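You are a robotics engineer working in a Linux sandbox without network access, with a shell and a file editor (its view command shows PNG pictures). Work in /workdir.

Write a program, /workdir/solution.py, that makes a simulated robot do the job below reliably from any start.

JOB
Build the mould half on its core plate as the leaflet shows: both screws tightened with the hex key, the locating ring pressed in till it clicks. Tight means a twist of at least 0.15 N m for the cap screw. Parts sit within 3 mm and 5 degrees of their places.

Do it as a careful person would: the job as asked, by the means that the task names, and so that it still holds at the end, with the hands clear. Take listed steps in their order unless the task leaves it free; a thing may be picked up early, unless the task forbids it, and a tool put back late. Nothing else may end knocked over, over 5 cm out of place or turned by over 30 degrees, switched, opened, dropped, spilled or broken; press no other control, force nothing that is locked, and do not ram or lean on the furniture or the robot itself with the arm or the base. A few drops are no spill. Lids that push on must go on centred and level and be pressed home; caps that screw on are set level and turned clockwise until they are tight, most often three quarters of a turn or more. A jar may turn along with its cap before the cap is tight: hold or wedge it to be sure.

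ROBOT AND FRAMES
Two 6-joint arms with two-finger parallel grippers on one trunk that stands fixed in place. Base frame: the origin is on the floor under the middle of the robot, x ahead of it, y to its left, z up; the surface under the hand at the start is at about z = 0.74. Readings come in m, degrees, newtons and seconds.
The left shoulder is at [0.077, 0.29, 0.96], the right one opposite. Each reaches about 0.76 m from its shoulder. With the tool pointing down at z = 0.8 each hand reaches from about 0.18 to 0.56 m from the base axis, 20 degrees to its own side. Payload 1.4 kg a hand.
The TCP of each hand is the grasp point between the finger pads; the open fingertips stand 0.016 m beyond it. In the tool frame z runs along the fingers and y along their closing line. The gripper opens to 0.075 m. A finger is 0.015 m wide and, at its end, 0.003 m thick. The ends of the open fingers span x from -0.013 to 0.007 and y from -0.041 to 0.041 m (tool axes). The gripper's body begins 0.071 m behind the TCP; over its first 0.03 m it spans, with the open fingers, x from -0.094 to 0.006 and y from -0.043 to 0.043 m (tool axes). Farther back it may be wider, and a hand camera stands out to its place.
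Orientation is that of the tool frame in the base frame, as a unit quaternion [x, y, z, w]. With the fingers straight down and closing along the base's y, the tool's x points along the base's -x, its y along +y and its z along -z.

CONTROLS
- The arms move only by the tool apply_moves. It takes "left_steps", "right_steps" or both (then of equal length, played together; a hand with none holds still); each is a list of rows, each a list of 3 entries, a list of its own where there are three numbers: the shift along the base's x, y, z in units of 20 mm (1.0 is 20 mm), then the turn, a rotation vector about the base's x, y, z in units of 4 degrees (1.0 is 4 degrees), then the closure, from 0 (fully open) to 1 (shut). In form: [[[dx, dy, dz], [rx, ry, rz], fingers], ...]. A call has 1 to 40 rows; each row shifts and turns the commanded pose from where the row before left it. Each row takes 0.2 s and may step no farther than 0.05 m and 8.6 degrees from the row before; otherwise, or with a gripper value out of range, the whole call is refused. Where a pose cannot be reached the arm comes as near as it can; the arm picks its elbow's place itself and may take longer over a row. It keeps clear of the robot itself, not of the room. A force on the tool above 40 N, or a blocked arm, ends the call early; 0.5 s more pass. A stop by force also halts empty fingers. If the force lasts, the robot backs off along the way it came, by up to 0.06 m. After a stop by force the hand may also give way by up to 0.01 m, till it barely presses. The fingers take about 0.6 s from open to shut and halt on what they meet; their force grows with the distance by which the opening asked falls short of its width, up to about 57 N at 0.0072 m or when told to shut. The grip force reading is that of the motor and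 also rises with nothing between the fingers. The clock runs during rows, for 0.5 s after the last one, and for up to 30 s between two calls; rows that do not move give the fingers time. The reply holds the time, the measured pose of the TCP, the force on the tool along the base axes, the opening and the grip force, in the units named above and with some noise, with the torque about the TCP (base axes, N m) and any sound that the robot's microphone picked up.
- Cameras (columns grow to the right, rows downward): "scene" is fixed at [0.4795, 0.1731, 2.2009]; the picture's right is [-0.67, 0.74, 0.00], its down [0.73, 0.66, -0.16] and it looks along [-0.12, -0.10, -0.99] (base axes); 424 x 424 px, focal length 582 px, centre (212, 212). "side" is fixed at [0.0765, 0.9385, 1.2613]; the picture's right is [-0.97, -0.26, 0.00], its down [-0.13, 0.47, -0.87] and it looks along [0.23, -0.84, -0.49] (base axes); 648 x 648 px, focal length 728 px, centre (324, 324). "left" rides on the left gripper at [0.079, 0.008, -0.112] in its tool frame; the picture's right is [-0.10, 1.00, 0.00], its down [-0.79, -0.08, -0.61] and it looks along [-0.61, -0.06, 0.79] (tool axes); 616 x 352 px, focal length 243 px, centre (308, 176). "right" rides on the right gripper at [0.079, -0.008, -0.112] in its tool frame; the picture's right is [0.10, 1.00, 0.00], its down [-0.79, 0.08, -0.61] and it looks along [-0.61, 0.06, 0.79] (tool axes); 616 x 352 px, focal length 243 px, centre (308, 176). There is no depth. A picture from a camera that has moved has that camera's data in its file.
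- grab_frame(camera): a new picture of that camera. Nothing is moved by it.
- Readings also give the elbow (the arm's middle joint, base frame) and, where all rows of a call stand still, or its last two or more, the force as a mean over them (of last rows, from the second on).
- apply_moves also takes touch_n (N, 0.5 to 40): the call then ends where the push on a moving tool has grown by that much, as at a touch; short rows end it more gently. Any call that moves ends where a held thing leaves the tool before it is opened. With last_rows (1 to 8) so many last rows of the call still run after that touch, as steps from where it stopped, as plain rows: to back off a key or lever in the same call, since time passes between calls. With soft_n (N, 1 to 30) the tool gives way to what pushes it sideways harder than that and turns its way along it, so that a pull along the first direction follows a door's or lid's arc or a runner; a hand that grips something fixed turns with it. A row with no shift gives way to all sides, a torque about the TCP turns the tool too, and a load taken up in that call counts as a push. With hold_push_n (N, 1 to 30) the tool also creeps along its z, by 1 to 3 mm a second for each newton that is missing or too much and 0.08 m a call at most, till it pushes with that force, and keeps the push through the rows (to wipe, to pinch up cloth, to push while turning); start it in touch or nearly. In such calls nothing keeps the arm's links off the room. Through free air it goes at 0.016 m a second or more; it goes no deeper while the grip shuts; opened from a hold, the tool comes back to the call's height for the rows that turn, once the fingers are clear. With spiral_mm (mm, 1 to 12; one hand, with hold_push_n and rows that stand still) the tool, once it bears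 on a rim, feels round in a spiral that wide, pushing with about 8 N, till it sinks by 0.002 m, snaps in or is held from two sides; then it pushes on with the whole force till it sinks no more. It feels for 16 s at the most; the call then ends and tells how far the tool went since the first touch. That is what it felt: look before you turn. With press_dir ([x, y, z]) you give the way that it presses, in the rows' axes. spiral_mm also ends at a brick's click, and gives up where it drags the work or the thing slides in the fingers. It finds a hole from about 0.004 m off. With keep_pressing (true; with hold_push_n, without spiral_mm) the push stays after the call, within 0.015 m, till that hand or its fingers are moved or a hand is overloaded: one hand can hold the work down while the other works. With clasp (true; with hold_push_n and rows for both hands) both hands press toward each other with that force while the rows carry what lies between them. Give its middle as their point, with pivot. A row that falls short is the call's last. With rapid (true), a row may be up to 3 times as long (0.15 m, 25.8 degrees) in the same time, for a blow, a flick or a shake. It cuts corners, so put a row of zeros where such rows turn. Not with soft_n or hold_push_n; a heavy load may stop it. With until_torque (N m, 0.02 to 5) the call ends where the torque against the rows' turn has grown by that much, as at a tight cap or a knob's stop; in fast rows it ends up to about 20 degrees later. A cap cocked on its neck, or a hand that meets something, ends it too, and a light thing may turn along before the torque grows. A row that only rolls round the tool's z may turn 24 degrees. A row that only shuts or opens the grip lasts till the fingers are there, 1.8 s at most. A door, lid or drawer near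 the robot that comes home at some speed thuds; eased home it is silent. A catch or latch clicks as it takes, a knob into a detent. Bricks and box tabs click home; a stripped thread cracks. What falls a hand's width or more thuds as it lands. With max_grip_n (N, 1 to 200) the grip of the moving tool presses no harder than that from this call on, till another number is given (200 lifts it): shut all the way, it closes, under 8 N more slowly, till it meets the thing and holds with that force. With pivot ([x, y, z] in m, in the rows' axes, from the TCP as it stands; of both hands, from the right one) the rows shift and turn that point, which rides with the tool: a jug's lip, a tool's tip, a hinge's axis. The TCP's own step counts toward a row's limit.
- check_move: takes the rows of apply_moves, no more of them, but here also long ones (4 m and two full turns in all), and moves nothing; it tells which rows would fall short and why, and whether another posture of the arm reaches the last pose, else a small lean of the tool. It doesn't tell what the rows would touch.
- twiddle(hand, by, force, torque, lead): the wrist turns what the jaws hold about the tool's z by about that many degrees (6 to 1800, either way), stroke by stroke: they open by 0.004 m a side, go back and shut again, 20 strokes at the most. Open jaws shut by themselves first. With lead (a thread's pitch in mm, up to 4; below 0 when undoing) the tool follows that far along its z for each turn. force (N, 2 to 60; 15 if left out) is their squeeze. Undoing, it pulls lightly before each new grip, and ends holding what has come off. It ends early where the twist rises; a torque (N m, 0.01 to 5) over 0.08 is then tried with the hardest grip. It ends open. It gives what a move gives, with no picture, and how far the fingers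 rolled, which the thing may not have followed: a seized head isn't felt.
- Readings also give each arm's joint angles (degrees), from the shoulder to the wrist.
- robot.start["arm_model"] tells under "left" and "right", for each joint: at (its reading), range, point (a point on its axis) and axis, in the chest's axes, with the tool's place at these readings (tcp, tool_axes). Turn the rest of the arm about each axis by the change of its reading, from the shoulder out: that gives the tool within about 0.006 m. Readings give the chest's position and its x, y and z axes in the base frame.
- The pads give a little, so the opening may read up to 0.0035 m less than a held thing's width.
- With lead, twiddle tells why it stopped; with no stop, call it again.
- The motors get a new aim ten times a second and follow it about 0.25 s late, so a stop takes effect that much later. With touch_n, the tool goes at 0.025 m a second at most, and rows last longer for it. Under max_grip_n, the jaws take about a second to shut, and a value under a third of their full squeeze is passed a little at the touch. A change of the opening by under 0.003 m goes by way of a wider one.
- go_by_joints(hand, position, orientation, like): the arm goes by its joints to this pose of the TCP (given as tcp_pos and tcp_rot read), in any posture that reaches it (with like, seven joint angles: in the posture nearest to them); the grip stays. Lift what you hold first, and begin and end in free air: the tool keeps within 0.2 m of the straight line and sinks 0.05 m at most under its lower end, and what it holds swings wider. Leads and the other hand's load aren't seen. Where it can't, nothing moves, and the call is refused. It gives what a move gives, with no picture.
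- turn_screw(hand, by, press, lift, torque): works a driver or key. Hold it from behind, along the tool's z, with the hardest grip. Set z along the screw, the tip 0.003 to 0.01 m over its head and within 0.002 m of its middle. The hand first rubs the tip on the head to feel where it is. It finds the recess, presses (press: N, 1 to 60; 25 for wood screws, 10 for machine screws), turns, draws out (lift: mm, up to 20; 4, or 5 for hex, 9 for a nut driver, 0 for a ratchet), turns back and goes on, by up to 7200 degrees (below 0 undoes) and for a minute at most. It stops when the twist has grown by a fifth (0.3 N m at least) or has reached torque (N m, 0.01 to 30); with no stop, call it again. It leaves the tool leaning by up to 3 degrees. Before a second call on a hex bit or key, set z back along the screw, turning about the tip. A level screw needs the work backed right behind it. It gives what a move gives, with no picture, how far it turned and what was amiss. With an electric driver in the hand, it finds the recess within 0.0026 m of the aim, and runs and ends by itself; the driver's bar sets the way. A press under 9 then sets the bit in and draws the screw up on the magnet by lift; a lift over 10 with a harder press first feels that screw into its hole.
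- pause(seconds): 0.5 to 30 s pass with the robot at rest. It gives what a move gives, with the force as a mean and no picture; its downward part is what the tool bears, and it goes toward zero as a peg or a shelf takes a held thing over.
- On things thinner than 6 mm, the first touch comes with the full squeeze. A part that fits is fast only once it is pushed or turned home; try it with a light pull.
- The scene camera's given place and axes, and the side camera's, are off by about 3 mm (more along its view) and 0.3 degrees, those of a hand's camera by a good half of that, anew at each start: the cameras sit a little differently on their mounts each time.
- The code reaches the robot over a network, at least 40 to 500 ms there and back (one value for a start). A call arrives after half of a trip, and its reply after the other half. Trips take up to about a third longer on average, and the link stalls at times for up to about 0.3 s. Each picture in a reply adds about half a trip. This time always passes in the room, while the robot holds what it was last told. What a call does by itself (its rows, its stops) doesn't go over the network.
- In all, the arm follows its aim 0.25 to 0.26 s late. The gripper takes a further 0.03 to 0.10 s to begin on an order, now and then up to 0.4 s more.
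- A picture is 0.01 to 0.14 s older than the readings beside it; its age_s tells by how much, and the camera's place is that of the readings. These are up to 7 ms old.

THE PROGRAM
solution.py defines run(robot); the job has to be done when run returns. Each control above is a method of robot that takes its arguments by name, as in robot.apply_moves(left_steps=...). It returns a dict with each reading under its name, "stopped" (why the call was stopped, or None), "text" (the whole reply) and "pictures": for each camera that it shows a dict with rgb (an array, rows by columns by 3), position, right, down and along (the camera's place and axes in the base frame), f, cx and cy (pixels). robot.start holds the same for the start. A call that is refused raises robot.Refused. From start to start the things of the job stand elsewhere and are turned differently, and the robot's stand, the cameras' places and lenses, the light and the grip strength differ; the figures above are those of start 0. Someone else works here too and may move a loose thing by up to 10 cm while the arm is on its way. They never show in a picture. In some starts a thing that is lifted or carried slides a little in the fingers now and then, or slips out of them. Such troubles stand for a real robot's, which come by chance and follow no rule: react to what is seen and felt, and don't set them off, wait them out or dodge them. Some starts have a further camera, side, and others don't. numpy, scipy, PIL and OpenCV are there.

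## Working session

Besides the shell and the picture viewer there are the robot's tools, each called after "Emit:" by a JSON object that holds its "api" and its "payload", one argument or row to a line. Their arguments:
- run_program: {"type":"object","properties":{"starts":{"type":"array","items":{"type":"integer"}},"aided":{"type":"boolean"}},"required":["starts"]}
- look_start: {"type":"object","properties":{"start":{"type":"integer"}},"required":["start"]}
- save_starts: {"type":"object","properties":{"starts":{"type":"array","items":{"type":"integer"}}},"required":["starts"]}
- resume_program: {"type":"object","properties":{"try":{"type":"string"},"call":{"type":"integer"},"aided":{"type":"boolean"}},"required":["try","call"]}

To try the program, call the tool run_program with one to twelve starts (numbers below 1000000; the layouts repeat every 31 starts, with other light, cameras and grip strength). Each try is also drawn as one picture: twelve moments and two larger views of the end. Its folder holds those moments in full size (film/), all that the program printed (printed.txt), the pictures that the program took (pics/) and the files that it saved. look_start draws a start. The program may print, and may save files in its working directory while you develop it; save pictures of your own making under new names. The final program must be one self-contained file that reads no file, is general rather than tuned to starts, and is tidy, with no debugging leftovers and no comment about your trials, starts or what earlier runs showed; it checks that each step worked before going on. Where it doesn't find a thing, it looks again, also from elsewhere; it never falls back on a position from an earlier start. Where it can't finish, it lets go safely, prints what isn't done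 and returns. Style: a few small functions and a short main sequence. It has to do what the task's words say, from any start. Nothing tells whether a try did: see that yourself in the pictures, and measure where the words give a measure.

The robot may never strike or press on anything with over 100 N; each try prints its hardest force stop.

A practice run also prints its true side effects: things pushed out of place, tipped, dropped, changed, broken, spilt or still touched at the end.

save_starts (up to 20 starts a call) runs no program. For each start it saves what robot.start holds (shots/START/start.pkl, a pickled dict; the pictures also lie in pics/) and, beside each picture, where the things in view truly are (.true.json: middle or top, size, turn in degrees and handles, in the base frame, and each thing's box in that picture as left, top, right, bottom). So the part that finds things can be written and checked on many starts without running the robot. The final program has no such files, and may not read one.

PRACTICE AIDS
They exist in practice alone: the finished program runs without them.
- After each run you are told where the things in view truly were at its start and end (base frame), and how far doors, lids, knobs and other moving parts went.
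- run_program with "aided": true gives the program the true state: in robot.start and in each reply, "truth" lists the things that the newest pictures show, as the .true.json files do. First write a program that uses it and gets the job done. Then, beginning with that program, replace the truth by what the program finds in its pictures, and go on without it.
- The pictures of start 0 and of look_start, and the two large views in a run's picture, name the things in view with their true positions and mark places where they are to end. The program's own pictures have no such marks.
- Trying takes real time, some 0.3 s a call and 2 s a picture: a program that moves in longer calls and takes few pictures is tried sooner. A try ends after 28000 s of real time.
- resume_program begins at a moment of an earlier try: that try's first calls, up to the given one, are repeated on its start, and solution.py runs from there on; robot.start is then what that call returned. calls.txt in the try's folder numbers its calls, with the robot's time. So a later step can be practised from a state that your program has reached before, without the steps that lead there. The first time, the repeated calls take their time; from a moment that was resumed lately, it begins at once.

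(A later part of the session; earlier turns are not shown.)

```bash
cd /workdir && cat src/g_world.py src/f_arm.py
```

```text
# ---------------------------------------------------------------- the world as seen

ON_TABLE = (5, 5, 0.1, 0.05, 0.05, 4)
IN_HOLE = spread_of((0.3, 0.3, 0.4, 0.6, 0.6, 1))
# A sudden change that a thing may have undergone: its likeliest twist, and a covariance.
Jolt = collections.namedtuple('Jolt', 'step spread')


def along(way, farthest):
    """The jolt of a thing that has moved some distance one way."""
    step = np.r_[way, 0, 0, 0] * farthest
    return Jolt(0.55 * step, np.outer(step, step) / 11 + spread_of((0.2, 0.2, 0.2, 0.3, 0.3, 0.2)))


def nudged(thing):
    """The jolt of a loose thing that has been pushed a little."""
    return Jolt(np.zeros(6), spread_of(freedom(thing), level_axes(thing.pose)))


def evidence(match):
    return (match.support - 0.45) * match.share if match else 0


class World:
    """The arms and the things, kept up to date from pictures."""

    def __init__(self, robot):
        self.robot, self.belief = robot, Belief()
        self.arms = [Arm(self, 'left', 1), Arm(self, 'right', -1)]
        self.overhead = Frame(self.belief, (3, 3, 5, 0.3, 0.3, 0.3), Picture(robot.start['pictures']['scene']).told)
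        self.things = [Thing(self.belief, name, kind) for name, kind in KINDS.items() for _ in kind.seats or [None]]
        self.leaflet, self.core, self.rack = self.things[:3]
        self.beam, self.spots, self.sounds, self.setbacks = shift(2), [], '', 0
        for name, places in RACK_PLACES.items():
            for thing, place in zip(self.named(name), places):
                thing.put(self.rack, place, IN_HOLE + spread_of((0, 0, 0, 0.5, 0.5, 3)))
                thing.lost, thing.holes[self.rack] = False, place

    def named(self, name):
        return [thing for thing in self.things if thing.name == name]

    def nearer_arm(self, spot):
        return min(self.arms, key=lambda arm: norm(arm.tool.shoulder[:3, 3] - spot))

    def known(self):
        return [thing for thing in self.things if thing.known]

    def missing(self):
        return [thing for thing in self.things if thing.lost]

    def terrain(self, *without):
        without += tuple(arm.held for arm in self.arms)
        return Terrain([(t.shape, t.pose) for t in self.known() if t not in without] + [(BEAM, self.beam)])

    def look(self, arm=None, doubted=None, jolts=(), discover=True):
        """Takes a picture with an arm's camera or the scene's, and learns from it."""
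        name, camera = (arm.name, arm.camera) if arm else ('scene', self.overhead)
        picture = Picture(self.robot.grab_frame(camera=name)['pictures'][name])
        if arm:
            arm.note_camera(picture)
            if arm.opening > OPENING - 0.7:
                self.track(picture, camera, arm.fingers)
            if arm.held:
                arm.held.doubt(spread_of((0.05, 0.03, 0.1, 0.15, 0.15, 0.1), arm.hold.pinch))
                self.core.doubt(spread_of((0.15, 0.15, 0, 0, 0, 0.15)))
        self.note_blockers(picture, camera)
        picture.white = table_colour(picture, camera.pose)
        absent = self.track_all(picture, camera, doubted, jolts)
        if arm and len(absent) > 1 + sum(thing.seen is True for thing in self.known() if not thing.parent):
            log('  BEWILDERED', len(absent))
            arm.tool.offset.doubt(spread_of((1, 0.5, 0.5, 2.5, 2.5, 2.5)))
            absent = self.track_all(picture, camera, doubted, jolts)
        for thing in absent if arm and discover else ():
            thing.lost, thing.fallen = True, len(self.spots) > 0
            log('  LOST', thing.name, np.array(thing.match[2:]))
        if discover and self.leaflet.known and not len(self.spots):
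            match = picture.match(self.leaflet.shape, inv(camera.pose) @ self.leaflet.pose, spread_of(ON_TABLE) + IN_HOLE, self.leaflet)
            self.leaflet.lost = evidence(match) < -0.1
            log('  LOST leaflet') if self.leaflet.lost else 0
        if discover and self.missing():
            self.revisit(picture, camera)
            self.discover(picture, camera)
        return picture

    def track_all(self, picture, camera, doubted, jolts):
        """Fits the things in view, the plainest first; gives the loose ones that are not where they were."""
        pose = camera.pose
        scale = {t: picture.focal / norm((t.pose - pose)[:3, 3]) * (t is not self.leaflet) for t in self.known()}
        for thing in sorted(scale, key=lambda t: (t is doubted, -scale[t] * len(t.shape.edges))):
            near = scale[thing] > (0 if camera is self.overhead else 0.55)
            thing.seen = self.track(picture, camera, thing, jolts if thing is doubted else ()) if near else None
            if norm(gap(pose, camera.pose)) > 3:
                pose = camera.pose
                self.note_blockers(picture, camera)
        return [thing for thing in scale if thing.seen is False and not thing.parent]

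    def note_blockers(self, picture, camera):
        picture.blockers, back = [], inv(camera.pose)
        for arm in self.arms:
            own = camera is arm.camera
            for shape, pose in arm.bodies()[:1] if own else arm.bodies():
                picture.block(arm, shape, back @ pose, 1.2 if own else 15)
        picture.block(self, BEAM, back, 8)
        for thing in self.known():
            picture.block(thing, thing.shape, back @ thing.pose, 8 if thing is self.leaflet else -0.6)

    def track(self, picture, camera, thing, jolts=()):
        """Fits a thing where it is expected: True if it is there, False if not, None if that can't be told."""
        pose, jacobian = inv(camera.pose) @ thing.pose, thing.relative_to(camera)
        ray = np.r_[inv(pose)[:3, 3], 0, 0, 0]
        blur = np.outer(ray, ray) * (0.25 * norm(ray) / picture.focal / thing.shape.size.max()) ** 2
        spread = jacobian @ self.belief.cov @ jacobian.T + blur + spread_of([norm(ray) / 2000] * 3 + [0.05] * 3)
        match, change = picture.match(thing.shape, pose, spread, thing), Jolt(np.zeros(6), 0)
        if match and not (jolts or thing.parent or thing.lost) and match.support < 0.55 < match.share:
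            jolts = [nudged(thing)]
        for jolt in jolts:
            other = picture.match(thing.shape, pose @ twist(jolt.step), spread + jolt.spread, thing)
            if evidence(other) > max(evidence(match), 0) + 0.06 and other.surprise < 12:
                log('  jolt', thing.name, other.step + jolt.step, np.array([match.support if match else 0, other.support]))
                match, change = other, jolt
        thing.match = match
        if not match:
            return None
        alike = isinstance(thing.parent, Tool) or looks_like(picture, thing, pose @ twist(change.step + match.step))
        needed = 0.7 if alike is False else 0.52 if thing.fallen or thing.lost else 0.31 + match.surprise / 150
        if match.surprise > 50 or match.support < needed:
            return False if match.share > 0.55 else None
        if thing.lost and not alike:
            return None
        thing.local = thing.local @ twist(change.step)
        thing.doubt(change.spread)
        self.belief.correct(jacobian, spread + change.spread, match.step, match.gain)
        return True if match.share > 0.15 else None

    def revisit(self, picture, camera):
        """Looks for missing things in the holes that they came from or were bound for."""
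        for thing in self.missing():
            for base, seat in thing.holes.items():
                near = picture.focal > 0.75 * norm((base.pose @ seat - camera.pose)[:3, 3])
                if near and thing.lost and base.known and not any(t.sits(base, seat, 99) for t in self.named(thing.name)):
                    spread = IN_HOLE + spread_of((0, 0, 0.5, 0, 0, 15 * (base is self.rack)))
                    thing.fallen = not self.adopt(picture, camera, thing, base, seat, spread, [along((0, 0, 1), thing.kind.gates[0])])

    def levels(self, thing):
        """The heights over the table at which a thing may have come to rest."""
        tops = [carry(t.pose, t.shape.solids[0])[:, Z].max() - TABLE for t in self.known()
                if t.shape.size[X] > 100 and t is not self.leaflet and norm((t.pose - thing.pose)[:2, 3]) < 300]
        return sorted({0, *np.round(tops)}) if thing.fallen else [0]

    def discover(self, picture, camera):
        """Looks for the things that are missing."""
        self.note_blockers(picture, camera)
        for owner, shape, back, _, _ in picture.blockers:
            picture.cover(shape, inv(back), owner in self.things[1:] and any(t.fallen for t in self.missing()))
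        for name in dict.fromkeys(thing.name for thing in self.missing()):
            spare = sorted((thing for thing in self.named(name) if thing.lost), key=lambda thing: not thing.fallen)
            load = [(thing.shape, thing.local) for thing in self.things if thing.parent is spare[0] and not thing.lost]
            shape = joined([(spare[0].shape, np.eye(4))] + load) if load else spare[0].shape
            rests = [shift(z=level) @ rest for level in self.levels(spare[0]) for rest in spare[0].rests(spare[0].fallen)]
            for thing, pose in zip(spare, sightings(picture, camera.pose, spare[0], shape, rests, self.terrain())):
                if self.adopt(picture, camera, thing, None, pose, spread_of(freedom(thing), level_axes(pose))):
                    self.note_blockers(picture, camera)
                    picture.cover(shape, inv(camera.pose) @ thing.pose)

    def adopt(self, picture, camera, thing, parent, local, spread, jolts=()):
        """Puts a missing thing at a place if the picture bears that out."""
        last = thing.pose
        thing.put(parent, local, spread)
        thing.seen = thing is self.leaflet or self.track(picture, camera, thing, jolts)
        log('  found' if thing.seen else '  not', thing.name, getattr(parent, 'name', ''), thing.pose[:3, 3], thing.pose[2, 2].round(1), thing.match and np.array(thing.match[2:]))
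        thing.lost = not thing.seen
        if thing.lost:
            thing.put(None, last, IN_HOLE)
        return thing.seen


def freedom(thing):
    """How well a resting thing's place is known at first sight: a plate that fell may lean on something."""
    return np.add(ON_TABLE, np.multiply((0, 0, 3, 2.5, 2.5, 0), thing.fallen and thing.flat))


def sightings(picture, camera, thing, shape, rests, terrain):
    """The poses at which a picture shows such a thing at rest, the clearest first."""
    found, free = [], freedom(thing) > 1
    for rest in rests:
        axes, level = level_axes(rest), TABLE + carry(rest, shape.corners)[:, Z].min()
        spread = spread_of(np.maximum(freedom(thing) * 0.8, (0, 0, 1, 0.4, 0.4, 0)), axes)
        for pose in guesses(picture, camera, shape, rest, lambda middles: abs(terrain.height(middles) - level) < 2.5):
            match = picture.match(shape, inv(camera) @ pose, spread)
            odd = 0.05 * (level > TABLE + 1) + 0.04 * (rest[Z, Z] < 0.9 and thing.name not in RACK_PLACES)
            score = match.support * match.share ** 0.3 - odd if match and match.share > 0.55 else 0
            if score > (0.42 if thing.name == 'leaflet' else 0.56):
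                pose = pose @ axes @ twist(adjoint(inv(axes)) @ match.step * free) @ inv(axes)
                taken = np.mean(terrain.height(carry(pose, shape.body)) > level + 2)
                if taken < 0.3 and looks_like(picture, thing, inv(camera) @ pose):
                    same_way = thing.name != 'core plate' or pose[:3, X] @ thing.pose[:3, X] > 0
                    found.append((score, pose if same_way else pose @ turn(Z, 180)))
    poses = [pose for _, pose in sorted(found, key=lambda item: -item[0])]
    middles = [carry(pose, shape.corners).mean(0) for pose in poses]
    return [pose for i, pose in enumerate(poses) if all(norm(middles[i] - m) > 0.9 * shape.size[Y] for m in middles[:i])]


def viewpoints(arm, spot, distances=(200, 250, 310)):
    """Poses, with their prices, from which an arm's camera has a free view of a spot."""
    heading = np.angle(complex(*(spot - arm.tool.shoulder[:3, 3])[:2])) / RAD
    yaw, tilt, bearing, distance = (a.ravel() for a in np.meshgrid(range(-90, 91, 30), (0, 15, 30, 45), (12, 22), distances))
    ahead = shift(distance * np.sin(bearing * RAD) - 79, 0, 112 - distance * np.cos(bearing * RAD))
    poses = shift(*spot) @ turn(Z, heading + yaw) @ turn(Y, 180 - tilt) @ ahead
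    prices = arm.price(shift(z=-25) @ poses, arm.world.terrain()) + strain(arm.tool.joints_for(poses))
    good = (prices < 5) & (poses[:, Z, 3] > TABLE + 140)
    return poses[good], prices[good]


def calibrate(arm, spot, count=6):
    """Looks at a spot from poses as different as can be, which shows the arm's errors."""
    poses, prices = viewpoints(arm, spot, (200, 250, 310, 380))
    if not len(poses):
        return
    joints = arm.tool.joints_for(poses)
    novelty = 1e4 - abs(joints[:, 5]) - 10 * prices - 0.2 * abs(poses[:, Z, 3] - TABLE - 180)
    for turn_number in range(min(count, len(poses))):
        best = novelty.argmax()
        arm.travel(poses[best], settle=not turn_number)
        arm.world.look(arm, discover=turn_number > 0)
        novelty = np.minimum(novelty, norm((joints - joints[best]) * (1, 1, 1, 1, 1, 0.5), axis=1))


def survey(arm, rings=((400, 12), (260, 0))):
    """Sweeps an arm's camera over its side of the table."""
    for way, (radius, tilt) in zip(itertools.cycle(BOTH), rings):
        for swing in (-40, -5, 30, 65)[::way]:
            pose = arm.tool.shoulder @ turn(Z, swing * arm.side) @ shift(radius, 0, -15) @ turn(Y, 180 - tilt)
            if arm.world.missing() and arm.price(pose[None], arm.world.terrain())[0] < 2.4:
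                arm.travel(pose)
                arm.world.look(arm)


def peer(world, spot, doubted=None, jolts=()):
    """Looks at a spot from near by with the nearer arm's camera, each time from elsewhere."""
    arm = world.nearer_arm(spot)
    poses, prices = viewpoints(arm, spot)
    if len(poses):
        arm.travel(poses[np.argmin(prices + poses[:, Z, 3] / 30 + RANDOM.uniform(0, 3, len(poses)))])
        world.look(arm, doubted, jolts)


def park_arms(world):
    for arm in world.arms:
        arm.park()


def search(world, found, spot=None):
    """Looks near a spot, from above and all over the table, until found() holds."""
    def from_above():
        park_arms(world)
        world.look()
    near = [] if spot is None else [functools.partial(peer, world, np.r_[spot[:2] + aside, TABLE])
                                    for aside in ((0, 0), (0, 0), (70, 70), (-70, 70), (-70, -70), (70, -70))]
    sweeps = [functools.partial(survey, arm, rings) for rings in (((400, 12), (260, 0)), ((480, 30), (330, 0), (190, -5)))
              for arm in world.arms]
    for attempt in near[:2] + [from_above] + near[2:] + sweeps:
        if not found():
            attempt()

# ---------------------------------------------------------------- moving an arm

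class Arm:
    """One arm. Poses are true poses of the tool; joint angles are as the motors read them."""
    STIFFNESS = np.array([80, 80, 80, 40, 10, 10]) * RAD
    LAG = np.array([0.19, 0.36, 0.29, 0.22, 0.18, 0.22])

    def __init__(self, world, name, side):
        self.world, self.name, self.side = world, name, side
        self.tool = Tool(world.belief, side)
        self.mount = shift(79.1, 8 * side, -112.4) @ turn(Z, 90 + 5.6 * side) @ turn(X, -37.73)
        self.camera = Frame(world.belief, (2, 2, 2.5, 0.2, 0.2, 0.2), self.mount, self.tool)
        self.parking = solve(turn(Z, 75 * side) @ shift(270, 0, 50) @ turn(Y, 170))
        self.fingers = Thing(world.belief, 'fingers', Kind(gripper_shape(OPENING)))
        self.fingers.put(self.tool, twist((0.25, 0, -2.33, 0, -0.25, 0)), spread_of(np.full(6, 0.02)))
        self.held, self.hold, self.closure, self.bias = None, None, 0.0, np.zeros(3)
        self.note(world.robot.start)
        self.tool.anchor()
        self.aim, self.lead = self.tool.joints, np.zeros(6)

    def note(self, reply):
        pose = shift(*np.multiply(reply[self.name + '_tcp_pos'], 1000) + self.bias)
        pose[:3, :3] = Rotation.from_quat(reply[self.name + '_tcp_rot']).as_matrix()
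        self.tool.read(solve(inv(self.tool.shoulder) @ pose))
        self.opening, self.reply = 1000 * reply[self.name + '_gripper_width'], reply

    def note_camera(self, picture):
        """Takes the joint angles from a picture's data, and brings later readings in line with them."""
        pose = picture.told @ inv(self.mount)
        self.bias += 0.3 * (pose[:3, 3] - np.multiply(self.reply[self.name + '_tcp_pos'], 1000) - self.bias)
        self.tool.read(solve(inv(self.tool.shoulder) @ pose))

    def bodies(self):
        """The shapes of the arm with their poses."""
        poses = self.tool.links()
        return [(gripper_shape(round(self.opening)), poses[-1])] + [(s, poses[i]) for i, s in LINK_SHAPES.items()]

    def rows(self, path, leading):
        """The rows for a path; leading, each joint is sent ahead by as much as its friction holds it back."""
        orders = [self.aim + self.lead]
        for joints in path:
            self.lead = leading * np.clip(self.lead + 5 * (joints - self.aim), -self.LAG, self.LAG)
            self.aim = joints
            step = gap(links(orders[-1])[-1], links(joints + self.lead)[-1])
            pieces = int(max(norm(step[:3]) / 48, norm(step[3:]) / 8.4))
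            orders += list(np.linspace(orders[-1], joints + self.lead, 2 + pieces + pieces // 2)[1:])
        poses = links(np.array(orders))[-1]
        shifts = np.diff(poses[:, :3, 3], axis=0) / 20
        turns = Rotation.from_matrix((poses[1:] @ inv(poses[:-1]))[:, :3, :3]).as_rotvec() / RAD / 4
        return [[a, b, self.closure] for a, b in zip(shifts.tolist(), turns.tolist())]

    def follow(self, path, leading=True, **options):
        """Runs through joint angles, a row for each."""
        rows = self.rows(np.clip(path, JOINT_LOW - 1, JOINT_HIGH + 1), leading)
        for first in range(0, len(rows), 40):
            self.note(self.world.robot.apply_moves(**{self.name + '_steps': rows[first:first + 40]}, **options))
            self.world.sounds += str(self.reply.get('heard', ''))
            log('  HEARD', self.reply['heard']) if 'heard' in self.reply else 0
            cramped = "the robot's body" in self.reply['text']
            if self.reply['stopped'] or cramped:
                self.aim, self.lead = self.tool.joints, np.zeros(6)
            if self.held and (self.opening < self.hold.width - 7 or 'left the tool' in self.reply['text']):
                thing, self.held = self.held, None
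                thing.lose()
                log('  SLIP', thing.pose[:3, 3], self.reply['stopped'])
                raise Trouble(f'the {thing.name} slipped out of the fingers')
            if self.reply['stopped']:
                raise Stopped(f"the {self.name} arm was {self.reply['stopped']}")
            if cramped:
                self.world.beam = shift(4) @ self.world.beam
                raise Moved(f"the {self.name} arm needs more room from the robot's body")

    def settle(self, path, swing=0.7):
        """Follows a path in free air and rocks the joints at its end, so that friction leaves them on their aim."""
        rocking = np.outer(swing * np.array([1, -0.85, 0.7, -0.55, 0.4, -0.25, 0, 0]), (1, 1, -1, 1.5, 1.5, 1.5))
        self.follow(np.vstack([path, path[-1] + rocking]), leading=False)
        miss = self.tool.joints - self.aim
        self.aim = self.aim + miss * np.clip(abs(miss) / 0.5, 0.3, 1)

    def relax(self):
        """Takes all push off the tool."""
        self.follow([self.tool.joints], leading=False)

    def grip(self, opening):
        self.closure = float(np.clip(1 - opening / OPENING, 0, 1))
        self.follow([self.aim] * 3, leading=False)

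    def strain(self, poses):
        read = solve(inv(self.tool.base.pose) @ poses) - self.tool.offset.value
        return np.maximum(strain(read), np.minimum(strain(solve(inv(self.tool.shoulder) @ poses)), 40))

    def price(self, poses, terrain, opening=OPENING):
        """How bad each pose is for this arm; 1000 or more where it cannot be taken."""
        total = self.strain(poses)
        fine = total < 1000
        total[fine] += terrain.cost(poses[fine], hand_points(round(opening), self.side))
        return total

    def points(self):
        """Points on the hand and on what it holds, in tool axes."""
        points = hand_points(round(self.opening), self.side)
        return np.vstack([points, carry(self.held.local, self.held.shape.edges[:200, :3])]) if self.held else points

    def route(self, goal):
        """A clear path to given joint angles, high over the table unless it is short."""
        terrain, points = self.world.terrain(), self.points()
        ends = np.array([self.tool.pose_at(self.aim), self.tool.pose_at(goal)])
        clearance = carry(ends, points)[..., Z].min(1) - TABLE
        ways, options = [[self.aim, goal]] if norm((ends[1] - ends[0])[:2, 3]) < 30 else [], []
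        for level, shrink in ((115, 1), (140, 1), (180, 1), (140, 0.85), (200, 0.85), (260, 0.7), (300, 1)):
            vias = inv(self.tool.base.pose) @ shift(z=np.maximum(level - clearance, 0) * [[0.3], [0.6], [1]]) @ ends
            vias[2, :, :2, 3] *= shrink
            vias = np.clip(solve(vias) - self.tool.errors(goal), JOINT_LOW + (2, 2, 8, 1, 2, 2), JOINT_HIGH - 1)
            ways.append([self.aim, *vias[:, 0], *vias[::-1, 1], goal])
        for corners in ways:
            poses = shift(z=-6) @ self.tool.base.pose @ links(glide(corners, 10) + self.tool.errors(goal))[-1]
            away = norm((poses[:, None] - ends)[..., :3, 3], axis=2).min(1) > 8
            options.append((terrain.cost(poses[away], points).sum() + 2 * len(options), corners))
            if options[-1][0] < 8:
                break
        price, corners = min(options, key=lambda option: option[0])
        log('  route', len(options), price) if price > 500 else None
        if price >= 4000:
            raise Trouble(f'the {self.name} arm finds no clear way')
        return glide(corners, 30 if self.held else 42)

    def travel(self, pose, settle=False):
        """Goes to a pose through free air, with the other arm out of the way."""
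        for other in self.world.arms:
            if other is not self:
                other.park()
        path = self.route(self.tool.joints_for(pose))
        if settle:
            self.settle(path)
        else:
            self.follow(np.vstack([path, path[-1]]), leading=False)
            miss = self.tool.joints - self.aim
            self.aim = self.aim + miss - np.clip(miss, -0.8, 0.8)

    def straight(self, pose, pace):
        """The path along a straight line to a pose."""
        steps = np.outer((0.75, 0.5, 0.25, 0), gap(pose, self.tool.pose_at(self.aim)))
        return glide([self.aim] + [self.tool.joints_for(via) for via in pose @ twist(steps)], pace)

    def rise(self, height, pace=8):
        self.follow(self.straight(shift(z=height) @ self.tool.pose_at(self.aim), pace))

    def draw_clear(self):
        """Rises till the hand and what it holds are above all that stands near them."""
        points, terrain = carry(self.tool.pose, self.points()), self.world.terrain()
        depth = (terrain.height(points, 2) + 12 - points[:, Z]).max()
        if depth > 0:
            self.relax()
            self.rise(min(depth, 100) + 6, 5)

    def lower(self, pose):
        """Goes straight down to a pose and makes up for the joints' lag."""
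        self.follow(self.straight(pose, 4))
        for _ in range(3):
            if 0.8 < (self.tool.pose - pose)[Z, 3] < 5:
                self.follow([self.aim + self.tool.joints_for(pose) - self.tool.joints])

    def pressing(self, joints, point, force):
        """The aim at which the soft joints, held at these angles, press a point down with so many newtons."""
        twists = adjoint(shift(*-point)) @ screws(self.tool.base.pose @ np.array(links(joints + self.tool.errors(joints))))
        return joints - force * twists[Z] / RAD / 1000 / self.STIFFNESS

    def park(self):
        if abs(self.aim - self.parking).max() > 3:
            self.follow(self.route(self.parking), leading=False)
```

```bash
cd /workdir && cat src/e_terrain.py src/h_plan.py
```

```text
# ---------------------------------------------------------------- keeping clear

BEAM = Shape([box(245, 864, 800, 856, 44)] + [rod(55, 856, 1000, 60, 300 * side) for side in BOTH])
LINK_SHAPES = {1: Shape([box(75, 100, -40, 305)]), 2: Shape([box(80, 85, -40, 285, -55)]),
               3: Shape([box(100, 85, -35, 110)]), 5: Shape([rod(32, -35, 70)])}


def camera_shape(side):
    cube = carry(shift(79.1, 8 * side, -112.4) @ turn(Y, -37.7), box(24, 26, -25, 0)[0])
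    return Shape([(cube, []), box(110, 20, -138, -122, 30, 5 * side)])


def skin(shape, pitch):
    """Points spread over the faces of a shape."""
    points = []
    for corners in shape.solids:
        for a, b, c in corners[ConvexHull(corners).simplices]:
            count = int(max(norm(b - a), norm(c - a)) / pitch * 1.5) + 1
            i, j = np.triu_indices(count + 1)
            points.append(a + np.outer(i / count, b - a) + np.outer(1 - j / count, c - a))
    points = np.vstack([shape.corners] + points)
    return points[np.unique(np.round(points / pitch), axis=0, return_index=True)[1]]


@functools.lru_cache(maxsize=None)
def hand_points(opening, side):
    """Points on the hand, its wrist and its camera, in tool axes."""
    gripper = gripper_shape(opening)
    fine, coarse = skin(gripper, 4), skin(gripper, 10)
    wrist = Shape([rod(33, -135, -100, -44.3), rod(52, -215, -135, -44.3)])
    tips = [(x, way * (opening / 2 + y), 17) for x in (-8.5, 6.3) for way in BOTH for y in (0, 2.7)]
    return np.vstack([tips, gripper.corners, fine[fine[:, Z] > -5], coarse[(coarse[:, Z] <= -5) & (coarse[:, Z] > -100)],
                      skin(camera_shape(side), 14), skin(wrist, 28)]).astype('f4')


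class Terrain:
    """Height maps of all that stands around, grown by several margins."""
    MARGINS, PRICES = (1, 3, 7, 16), (1000, 6, 2, 0.5)
    CORNER, SIZE = np.array([-300, -1000]), (2000, 1300)

    def __init__(self, items):
        self.maps = np.full((len(self.MARGINS), *self.SIZE), TABLE, 'i2')
        solids = [carry(pose, corners) for shape, pose in items for corners in shape.solids]
        for corners in sorted(solids, key=lambda c: c[:, Z].max()):
            hull = cv2.convexHull(np.round(corners[:, :2] - self.CORNER).astype('i4'))
            for heights, margin in zip(self.maps, self.MARGINS):
                cv2.fillConvexPoly(heights, hull, int(corners[:, Z].max()))
                cv2.polylines(heights, [hull], True, int(corners[:, Z].max()), 2 * margin - 1)

    def cells(self, points):
        columns = np.clip((points[..., X] + 0.5 - self.CORNER[X]).astype('i4'), 0, self.SIZE[1] - 1)
        return columns + self.SIZE[1] * np.clip((points[..., Y] + 0.5 - self.CORNER[Y]).astype('i4'), 0, self.SIZE[0] - 1)

    def height(self, points, grown=0):
        return self.maps[grown].take(self.cells(points))

    def cost(self, poses, points):
        """The price of nearness for each tool pose; the fingertips need no margin below them."""
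        world = carry(poses.astype('f4'), points.astype('f4'))
        cells = self.cells(world)
        share = np.clip((norm(points[:, ::2] - (0, 12), axis=1) - 15) / 50, 0, 1).astype('f4')
        total, near = np.zeros(len(poses)), np.arange(len(poses))
        for heights, margin, price in list(zip(self.maps, self.MARGINS, self.PRICES))[::-1]:
            near = near[(heights.take(cells[near]) + (margin + 2) * share - 0.7 > world[near, :, Z]).any(1)]
            total[near] += price
        return total


def strain(joints):
    """The price of being near the joints' limits or at full stretch."""
    room = np.minimum(joints - JOINT_LOW, JOINT_HIGH - joints) - (0, 0, 8, 1, 2, 2)
    return np.where(room < 0, 1000, (4, 4, 25, 4, 4, 4) * np.exp(-abs(room) / (6, 6, 9, 6, 6, 6))).sum(-1)


def glide(corners, pace):
    """Joint angles row by row through given ones, easing in and out; pace is the longest step."""
    fine = np.vstack([np.linspace(a, b, 20) for a, b in zip(corners, corners[1:])])
    poses = links(fine)[-1]
    steps = gap(poses[:-1], poses[1:])
    clock = np.r_[0, np.cumsum(np.maximum(norm(steps[:, :3], axis=1) / pace, norm(steps[:, 3:], axis=1) / 7.5))]
    speed = np.minimum(1, 0.4 * np.arange(1, int(clock[-1] + 2.6) + 1))
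    times = np.cumsum(np.minimum(speed, speed[::-1]))
    return np.transpose([np.interp(times / times[-1] * clock[-1], clock, column) for column in fine.T])



# ---------------------------------------------------------------- choosing grips

Grip = collections.namedtuple('Grip', 'pinch pose width opening price')
DROPS = np.array([0, 2, 5, 8, 10.5, 12, 14, 18])
REGRIP = 7
STEEP = (0, -12, 10, 20, 30, 38, 45, 52, 58, 64)
ASKEW = (-165, -150, -135, -115, -100, -85, -70, -55, -45, -35, -25, 72, 85, 100, 115, 135, 150, 165, 180)


def fingertips(tilt):
    """For fingers that lean so far and end on a level: the height of their pads, and the tool's pose from there."""
    cos, sin = np.cos(tilt * RAD), np.sin(tilt * RAD)
    return shift(z=5.6 * abs(cos) + max(6.3 * sin, -8.5 * sin)), turn(Y, 180 - tilt) @ shift(z=-11.5)


def grips(thing):
    """The ways to hold a thing; pinch lies upright between the fingertips, pose is the tool's."""
    found = []
    for number, (width, height, yaw, offsets) in enumerate(thing.kind.pinches):
        backs = (0, 2.8) if not thing.upright and width < 15 else (0,)
        for x, tilt, back in itertools.product(offsets, STEEP if thing.upright else STEEP + ASKEW, backs):
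            pads, tool = fingertips(tilt)
            pinch = turn(Z, yaw) @ shift(x, 0, height) @ pads
            if height > 0 or abs(tilt) > 110:
                found.append(Grip(pinch, pinch @ tool @ shift(z=-back), width, min(OPENING, width + (14 if thing.round else 20)),
                                  number + abs(x) / 4 + 3 * (width > 60) + back))
    return found


def access(arm, terrain, poses, grip, rise, drops=DROPS[:1]):
    """The prices of holding a thing at poses and above them, for each height at which it is let go."""
    tools = poses @ grip.pose
    leaning = (np.arccos(np.clip(-tools[:, Z, Z], -1, 1)) / RAD / 35) ** 2 + 1000 * (abs(tools[:, Z, Y]) > 0.2)
    return (arm.price(shift(z=drops) @ tools[:, None], terrain, grip.opening) + 0.3 * drops
            + (arm.strain(shift(z=rise) @ tools) + leaning + grip.price / 2)[:, None])


def headroom(thing):
    """How far a thing has to rise to come free."""
    return thing.kind.gates[0] + 15 if thing.parent else 20


def seating(thing, base, seat):
    """The price, for an arm and a grip, of putting a thing into a seat on another one."""
    return lambda arm, grip, terrain: access(arm, terrain, base.pose @ seat @ thing.symmetries, grip,
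                                             thing.kind.gates[0] + 15, DROPS).min()


def plan(world, thing, use):
    """An arm, a grip and a turn of the thing that suit its use, and a stop for a new grip if it needs one."""
    terrain, ways = world.terrain(thing), list(itertools.product(world.arms, grips(thing)))

    def prices(pose, rise):
        return np.array([access(arm, terrain, pose @ thing.symmetries, grip, rise)[:, 0] for arm, grip in ways])
    taking = prices(thing.pose, headroom(thing))
    using = np.array([use(arm, grip, terrain) for arm, grip in ways]) + RANDOM.uniform(0, 2 * world.setbacks, len(ways))
    stops, onward = [None], using[None]
    if (taking.min(1) + using).min() > using.min() + REGRIP + 3:
        stops += rack_stops(world, thing) + table_stops(world, thing, terrain, attitudes(thing))
        there = np.array([prices(stop, 35).min(1) for stop in stops[1:]]).reshape(-1, len(ways))
        for _ in range(3):
            onward = np.vstack([using, there + REGRIP + (there + onward.min(0)).min(1, keepdims=True)])
    totals = taking.min(1) + onward
    if totals.min() >= 1000:
        peer(world, thing.pose[:3, 3])
        raise Trouble(f'no arm can bring the {thing.name} to its place')
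    stop, way = np.unravel_index(totals.argmin(), totals.shape)
    log('plan', thing.name, ways[way][0].name, 'tilt %.0f x %.0f w %d' % (np.degrees(np.arctan2(-ways[way][1].pose[2, 0], -ways[way][1].pose[2, 2])), ways[way][1].pinch[0, 3], ways[way][1].width), 'price %.1f take %.1f use %.1f' % (totals.min(), taking[way].min(), using.min()), 'RELAY %s' % stops[stop][:3, 3] if stop else '')
    return *ways[way], thing.symmetries[taking[way].argmin()], stops[stop]


def rack_stops(world, thing):
    """The poses in which a thing from the rack can be put back into its hole."""
    if world.rack not in thing.holes or not world.rack.known:
        return []
    return list(world.rack.pose @ thing.holes[world.rack] @ turn(Z, np.arange(0, 180, 180 if thing.round else 30)))


def attitudes(thing):
    """How a thing may be set down. One that has toppled may be let go leaning, to tip over into the next rest."""
    leans = (11, -11, 100)[:2 + (thing.pose[Z, Z] < -0.9)] if thing.kind.falls and thing.name not in RACK_PLACES else ()
    if thing.upright:
        return thing.rests(thing.name in RACK_PLACES)
    return thing.rests(True) + [thing.resting(turn(Y, lean)) for lean in leans]


def table_stops(world, thing, terrain, rests, count=16):
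    """Poses on free table, amid the places where things have stood, in which a thing can be set down."""
    stops, shoulders = [], np.array([flat(arm.tool.shoulder[:3, 3]) for arm in world.arms])
    first, second = (shoulders[abs(shoulders - flat(t.pose[:3, 3])).argmin()] for t in (thing, world.core))
    for rest in rests:
        corners = carry(rest, thing.shape.corners)
        spots = RANDOM.dirichlet(np.full(len(world.spots), 0.15), 1500) @ world.spots
        poses = shift(spots.real, spots.imag, TABLE) @ turn(Z, RANDOM.uniform(0, 360, len(spots)))
        ground = skin(Shape([box(*np.ptp(corners, axis=0)[:2] + 50, 0, 1, *corners.mean(0)[:2])]), 12)
        free = (terrain.height(carry(poses, ground)) == TABLE).all(1)
        awkward = np.maximum(abs(abs(spots - first) - 430), abs(abs(spots - second) - 430))
        order = np.argsort(awkward + RANDOM.uniform(0, 2000, len(spots)) * (awkward > 110) + RANDOM.uniform(0, 4000, len(spots)))
        stops += list(poses[order[free[order]][:count]] @ rest)
    return stops
```

```bash
cd /workdir && cat src/i_handle.py src/k_main.py
```

```text
# ---------------------------------------------------------------- taking and setting down

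def confirm(arm, thing, grip=None):
    """Looks whether a thing is still where it was, with room for a grip."""
    before = thing.pose
    arm.world.look(arm, thing, [] if thing.parent else [nudged(thing)])
    log('  confirm', thing.seen, thing.match and np.array(thing.match[2:]), gap(before, thing.pose)) if not thing.seen or thing.match.support < .6 or norm(gap(before, thing.pose)[:3]) > 1 else 0
    if not thing.known or norm(gap(before, thing.pose)) > 12:
        raise Moved(f'the {thing.name} is not where it was')
    if grip and arm.price(shift(z=[2]) @ thing.pose @ grip.pose, arm.world.terrain(thing), grip.opening - 4)[0] >= 1000:
        raise Moved(f'there is no room to take the {thing.name}')


def take(arm, thing, grip, turned):
    """Grips a thing and lifts it free."""
    thing.rebase(turned)
    above = carry(thing.pose, thing.shape.corners)[:, Z].max() - (thing.pose @ grip.pinch)[Z, 3] + 16
    arm.closure = 1 - grip.opening / OPENING
    arm.travel(shift(z=above + 35) @ thing.pose @ grip.pose)
    confirm(arm, thing, grip)
    for _ in range(3):
        arm.settle(arm.straight(shift(z=above) @ thing.pose @ grip.pose, 12))
        confirm(arm, thing, grip)
        if norm((arm.tool.pose - thing.pose @ grip.pose)[:2, 3]) < 1.8:
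            break
    arm.lower(thing.pose @ grip.pose)
    arm.grip(0)
    log('  width %.1f' % arm.opening, gap(thing.pose @ grip.pinch, arm.tool.pose @ inv(grip.pose) @ grip.pinch))
    if not -4 < arm.opening - grip.width < 2:
        arm.grip(grip.opening)
        arm.rise(above)
        thing.lose()
        raise Trouble(f'the fingers missed the {thing.name}')
    lift = headroom(thing)
    note_grip(arm, thing, grip)
    arm.rise(lift + 8)
    check_hold(arm)


def note_grip(arm, thing, grip):
    """From now on the thing rides with the tool; the jaws have centred and squared it."""
    squared = np.array([0, 1, 0, 1, 0, 1])
    thing.attach(arm.tool)
    thing.rebase(grip.pinch)
    thing.local = thing.local @ twist(gap(thing.local, inv(grip.pose) @ grip.pinch) * squared)
    thing.doubt(spread_of((0.4, 0.4, 0.3, 0.8, 1.2 + 2 * thing.fallen, 0.6)), keep=1 - squared)
    thing.rebase(inv(grip.pinch))
    arm.held, arm.hold, thing.fallen = thing, grip, False


def check_hold(arm):
    """Looks how the held thing sits in the fingers: it may have slid down or swung."""
    thing, before = arm.held, arm.held.local
    swung = Jolt(np.zeros(6), spread_of((0.3, 0.3, 0.3, 2, 1.5, 0.5), arm.hold.pinch))
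    arm.world.look(arm, thing, [swung, along(-thing.pose[Z, :3], 10)])
    log('  hold', thing.seen, thing.match and np.array(thing.match[2:]), gap(before, thing.local)) if not thing.seen or thing.match.support < .55 or norm(gap(before, thing.local)) > .9 else 0


def line_up(arm, target, height, tolerance=0.8):
    """Brings the held thing to a height over its target, as exactly as the camera shows."""
    thing = arm.held
    for attempt in range(7):
        pose = shift(z=height) @ target() @ inv(thing.local)
        if norm((pose - arm.tool.pose)[:2, 3]) > 25 or norm(gap(pose, arm.tool.pose)[3:]) > 25:
            arm.travel(shift(z=20) @ pose, settle=True)
        elif attempt or norm(gap(pose, arm.tool.pose)) > 2:
            arm.settle(arm.straight(pose, 10))
        check_hold(arm)
        miss = gap(shift(z=height) @ target(), thing.pose)
        aside = norm(miss[:2]) + abs(miss[5]) * RAD * thing.shape.size[X] / 3
        if aside < tolerance * 1.25 ** attempt and abs(miss[Z]) < 4:
            log('  line', attempt, miss) if attempt > 2 else 0
            return
    raise Trouble(f'the {thing.name} cannot be lined up')


def wiggle(arm, target, radius, force):
    """Moves the held thing round in growing circles, tapping it down."""
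    thing = arm.held
    foot = target() @ shift(z=gap(target(), thing.pose)[Z] - 0.5)
    phase = np.arange(26) * 0.8
    size = radius * np.minimum(np.linspace(0.2, 1.15, 26), np.linspace(8, 0, 26))
    swings = np.c_[np.cos(phase), np.sin(phase), 0 * phase, 0.2 * np.cos(0.6 * phase), 0.2 * np.sin(0.6 * phase),
                   0.4 * np.sin(1.45 * phase)]
    path = arm.tool.joints_for(foot @ twist(swings * size[:, None]) @ inv(thing.local))
    pushes = itertools.cycle((force, force, 0))
    arm.follow([arm.pressing(joints, foot[:3, 3], push) for joints, push in zip(path, pushes)])


def sink(arm, target, floor, enough):
    """Lowers the held thing gate by gate, working it in where it catches; gives the height that it gets to."""
    thing, stuck = arm.held, 0
    height = gap(target(), thing.pose)[Z]
    while height > (enough if stuck else floor + 1.8) and stuck < 4:
        gate = next((gate for gate in thing.kind.gates if gate < height + 4.5), 0)
        aim = max(min(gate, height + 2) - 7, height - (7 if stuck else 25), floor - 1)
        arm.follow(arm.straight(target() @ shift(z=aim - 0.5) @ inv(thing.local), 3))
        log('  sink to %.0f' % aim, gap(target(), thing.pose))
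        if gap(target(), thing.pose)[Z] > aim + 2.8:
            wiggle(arm, target, 2.5 + 1.3 * stuck, 1.6 + 0.3 * stuck)
            log('  wiggled', gap(target(), thing.pose))
        before, height = height, gap(target(), thing.pose)[Z]
        stuck = stuck + 1 if height > before - 1.5 else 0
    return height


def let_go(arm, parent, local, spread, jolts=()):
    """Opens the fingers, rises, and sees whether the thing is where it should now be."""
    thing, arm.held = arm.held, None
    thing.put(parent, local, spread)
    thing.seen = None
    arm.relax()
    arm.grip(arm.hold.opening)
    arm.rise(50, 10)
    arm.world.look(arm, thing, jolts)
    log('  left', thing.seen, thing.match and np.array(thing.match[2:]), gap(local, thing.local))
    for _ in range(2):
        if not thing.seen and thing.known:
            peer(arm.world, carry(thing.pose, thing.shape.solids[0]).mean(0), thing, jolts)
            log('  peered', thing.seen, thing.match and np.array(thing.match[2:]), gap(local, thing.local))
    if not thing.seen:
        thing.lose()


def best_turn(arm, pose, rise, drops):
    """The turn of the held thing, and the height for letting go, that suit the arm best at a pose."""
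    thing = arm.held
    slid = shift(z=max(0, rotate(pose, (inv(thing.local) - arm.hold.pose)[:3, 3])[Z]))
    prices = access(arm, arm.world.terrain(), slid @ pose @ thing.symmetries, arm.hold, rise, drops)
    turned, drop = np.unravel_index(prices.argmin(), prices.shape)
    log('  PRICE', prices.min()) if prices.min() > 100 else 0
    return thing.symmetries[turned], drops[drop]


def set_down(arm, stop):
    """Puts the held thing on the table or into the rack."""
    thing, rack = arm.held, arm.world.rack
    if carry(stop, thing.shape.corners)[:, Z].min() > TABLE + 3:
        return fit(arm, rack, inv(rack.pose) @ stop)
    stop = stop @ best_turn(arm, stop, 20, DROPS[:1])[0]
    line_up(arm, lambda: stop, 14, 4)
    arm.lower(shift(z=-0.5) @ stop @ inv(thing.local))
    thing.lost = thing.fallen = stop[Z, Z] < 0.999 or rack in thing.holes
    let_go(arm, None, stop, spread_of(ON_TABLE, level_axes(stop)))


def fit(arm, base, seat):
    """Puts the held thing into its seat on another one."""
    thing, gates = arm.held, arm.held.kind.gates
    thing.holes[base] = seat

    def target():
        if not base.known:
            raise Trouble(f'the {base.name} is not where it was')
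        return base.pose @ seat @ turned @ shift(*aside * arm.hold.pinch[:3, X])
    for aside in (0, 2, -2):
        turned, _ = best_turn(arm, base.pose @ seat, gates[0] + 15, DROPS)
        line_up(arm, target, gates[0] + 7)
        drop = best_turn(arm, base.pose @ seat, gates[0] + 15, DROPS)[1]
        enough = np.clip(gates[-1] - 4, drop + 2.5, drop + 8)
        height = sink(arm, target, drop, enough)
        if height < max(enough, gates[0] - 25, 5) and norm(gap(target(), thing.pose)[:2]) < 10:
            return let_go(arm, base, seat @ turned, IN_HOLE, [along((0, 0, 1), max(height, 0) + 4)])
        arm.relax()
        arm.rise(gates[0] + 14 - height, 4)
        thing.doubt(spread_of((0.5, 0.2, 0.5, 1, 2.5, 0.3), arm.hold.pinch))
    raise Trouble(f'the {thing.name} does not go in')


def press(world, thing, force):
    """Presses on a thing's top with the fingertips, and looks how far it has gone."""
    opening = {'locating ring': 21, 'return spring': 11, 'core insert': 9}.get(thing.name, 0 if thing.round else 20)
    top, terrain = thing.pose @ shift(z=thing.shape.top), world.terrain(thing)
    poses = (top @ thing.symmetries[:, None] @ [np.matmul(*fingertips(tilt)) for tilt in STEEP]).reshape(-1, 4, 4)
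    prices = np.array([arm.price(shift(z=1) @ poses, terrain, opening) + 8 * poses[:, Z, Z]
                       + norm(arm.tool.shoulder - top) / 100 for arm in world.arms])
    if prices.min() > 900:
        raise Trouble(f'no hand can press on the {thing.name}')
    arm, pose = world.arms[prices.min(1).argmin()], poses[prices.min(0).argmin()]
    arm.closure = 1 - opening / OPENING
    arm.travel(shift(z=35) @ pose)
    for _ in range(2):
        world.look(arm)
        arm.settle(arm.straight(shift(z=9) @ pose, 10))
    arm.follow(arm.straight(shift(z=-2) @ pose, 3))
    touching = arm.tool.joints_for(shift(z=-2) @ pose)
    log('  touch', (arm.tool.pose - pose)[:3, 3])
    arm.follow(np.linspace(arm.aim, arm.pressing(touching, top[:3, 3], force), 12))
    log('  press', force, (arm.tool.pose - pose)[:3, 3], arm.reply[arm.name + '_ft_force'])
    arm.follow(glide([arm.aim, touching], 10))
    arm.rise(45)
    thing.doubt(spread_of((0.1, 0.1, 2.5, 0.3, 0.3, 0)))
    world.look(arm)
    log('  pressed', thing.seen, thing.local[:3, 3])


def shove(world, plate):
    """Pushes a plate that is hard to reach along the table to where it is easier; False if that doesn't pay."""
    terrain, options = world.terrain(plate), []

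    def taking(places):
        return np.min([access(arm, terrain, places @ turned, grip, 20)[:, 0]
                       for arm, grip, turned in itertools.product(world.arms, grips(plate), plate.symmetries)], 0)
    now = taking(plate.pose[None])[0]
    for side in plate.pose @ turn(Z, np.array([90, -90])) @ shift(45, 0, 1.5) if now > 25 else ():
        pushes = side @ shift(-np.arange(0, 100, 5))
        places = pushes[:-3] @ inv(side) @ plate.pose
        free = (terrain.height(carry(places, plate.shape.edges[:, :3]), 1) == TABLE).all(1).cumprod()
        prices = np.convolve(taking(places) + 1000 * (1 - free), (0.5, 0.5), 'valid')
        for arm, yaw, tilt in itertools.product(world.arms, (0, 180), STEEP + (-25, -35, -45)):
            way = pushes[:prices.argmin() + 4] @ turn(Z, yaw) @ np.matmul(*fingertips(tilt))
            hindrance = arm.price(np.r_[shift(z=35) @ way[:1], way], terrain, 40).max()
            options.append((prices.min() + hindrance / (1 if hindrance >= 1000 else 3) + abs(tilt) / 30, arm, way))
    price, arm, way = min(options, key=lambda option: option[0], default=(now, None, None))
    if price > min(now, 1000) - 12:
        return False
    log('shove', len(way), now, price, way[-1][:2, 3] - way[0][:2, 3])
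    arm.closure = 1 - 40 / OPENING
    arm.travel(shift(z=35) @ way[0], settle=True)
    confirm(arm, plate)
    arm.lower(way[0])
    arm.follow(arm.straight(way[-1], 4))
    arm.follow(arm.straight(shift(z=45) @ way[-3], 8))
    plate.lost = True
    world.look(arm)
    return True


def put_back(arm):
    """Returns the held thing to the rack if it came from there, or else sets it down on free table."""
    thing, world, terrain = arm.held, arm.world, arm.world.terrain()
    rests = thing.rests(True) + attitudes(thing) + [thing.resting(np.eye(4))]
    for stops in itertools.chain([rack_stops(world, thing)] * 2, (table_stops(world, thing, terrain, [r]) for r in rests)):
        prices = [access(arm, terrain, stop @ thing.symmetries, arm.hold, 35).min() for stop in stops]
        if arm.held and min(prices, default=1000) < 1000:
            try:
                return set_down(arm, stops[np.argmin(prices + 2 * np.sign(np.arange(len(stops))))])
            except Trouble as trouble:
                print(trouble)
                arm.draw_clear()
    raise Trouble(f'the {thing.name} could not be put down')


def free_hands(world):
    """Draws the hands clear and puts back what they hold."""
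    for arm in world.arms:
        arm.draw_clear()
        if arm.held:
            put_back(arm)


def fetch(world, things, use):
    """Takes one of some equal things in a grip that suits its use, setting it down on the way if need be."""
    for arm in world.arms:
        if arm.held in things and use(arm, arm.hold, world.terrain()) < 25:
            return arm
    free_hands(world)
    for _ in range(12):
        thing = find(world, things)
        try:
            if thing.flat and not thing.parent and shove(world, thing):
                continue
            arm, grip, turned, stop = plan(world, thing, use)
            take(arm, thing, grip, turned)
            if stop is None:
                return arm
            set_down(arm, stop)
        except Moved as news:
            print(news)
    raise Trouble(f'the {things[0].name} cannot be taken')


def find(world, things):
    """The first of some equal things that is known; what is missing of them, or the core plate, is looked for."""
    for wanted in (world.core, *(thing.parent or thing for thing in things)):
        search(world, lambda: wanted.known, wanted.pose[:3, 3])
    thing = next((thing for thing in things if thing.known), None)
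    if not thing or not world.core.known:
        raise Trouble(f'the {things[0].name if world.core.known else world.core.name} cannot be found')
    return thing


# ---------------------------------------------------------------- the job

STACK = ('core insert', 'support plate', 'return spring', 'pin retainer', 'sprue puller', 'ejector pin',
         'ejector plate', 'spacer block', 'clamp plate', 'cap screw')


def get_bearings(world):
    """Finds the things and learns the arms' errors."""
    world.look()
    park_arms(world)
    for thing in world.known():
        thing.lost = bool(thing.match and thing.match.share < 0.85 and not thing.parent)
    world.look()
    for arm in world.arms:
        large = [t for t in world.known() if t.shape.size[X] > 100 and t is not world.leaflet]
        if large:
            mark = min(large, key=lambda t: norm((t.pose - arm.tool.shoulder)[:2, 3]) - 250 * (t is world.core))
            calibrate(arm, carry(mark.pose, mark.shape.solids[0]).mean(0))
        survey(arm)
    search(world, lambda: all(thing.known for thing in world.things[1:]))
    world.spots = np.array([flat(t.pose[:3, 3]) for t in world.known() if t is not world.leaflet])


def install(world, name, seat):
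    """Puts one part into its seat on the core plate and sees that it sits there."""
    spare, core = [thing for thing in world.named(name) if not thing.fitted], world.core
    slack = 7 if name in ('cap screw', 'locating ring') else 2.2
    for _ in range(4):
        find(world, spare)
        there = [thing for thing in spare if thing.sits(core, seat, 99)]
        for thing in there:
            if thing.sits(core, seat, 12) and not thing.sits(core, seat, slack):
                press(world, thing, 5)
            thing.fitted = thing.sits(core, seat, slack)
            if thing.fitted:
                return
        fit(fetch(world, there or spare, seating(spare[0], core, seat)), core, seat)
    raise Trouble(f'the {name} does not sit in its place')


def press_ring(world):
    """Sets the locating ring in and presses it, harder and harder, till it has clicked."""
    ring = world.named('locating ring')[0]
    for force in (10, 16, 22):
        ring.fitted = False
        install(world, ring.name, ring.kind.seats[0])
        press(world, ring, force)
        if ('snap' in world.sounds or 'click' in world.sounds) and ring.seen is not False:
            return
        if ring.seen is False:
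            ring.lose()
    raise Trouble('the locating ring does not click')


def persist(world, step, *arguments):
    """Tries a step several times; True once it has worked."""
    for attempt in range(6):
        world.setbacks = attempt
        try:
            if attempt:
                free_hands(world)
            step(world, *arguments)
            return True
        except (Trouble, world.robot.Refused) as trouble:
            log('TROUBLE')
            print(trouble)
    return False


def run(robot):
    world = World(robot)
    steps = [('finding the parts', get_bearings)]
    steps += [(f'fitting the {name}', install, name, seat) for name in STACK for seat in KINDS[name].seats]
    steps += [('tightening a cap screw', tighten, screw) for screw in world.named('cap screw')]
    steps += [('putting the hex key back', free_hands), ('pressing the locating ring in', press_ring)]
    while steps and persist(world, *steps[0][1:]):
        steps.pop(0)
    persist(world, free_hands)
    persist(world, park_arms)
    print('Not done: ' + ', '.join(step[0] for step in steps) if steps else 'The mould half is built.')
```

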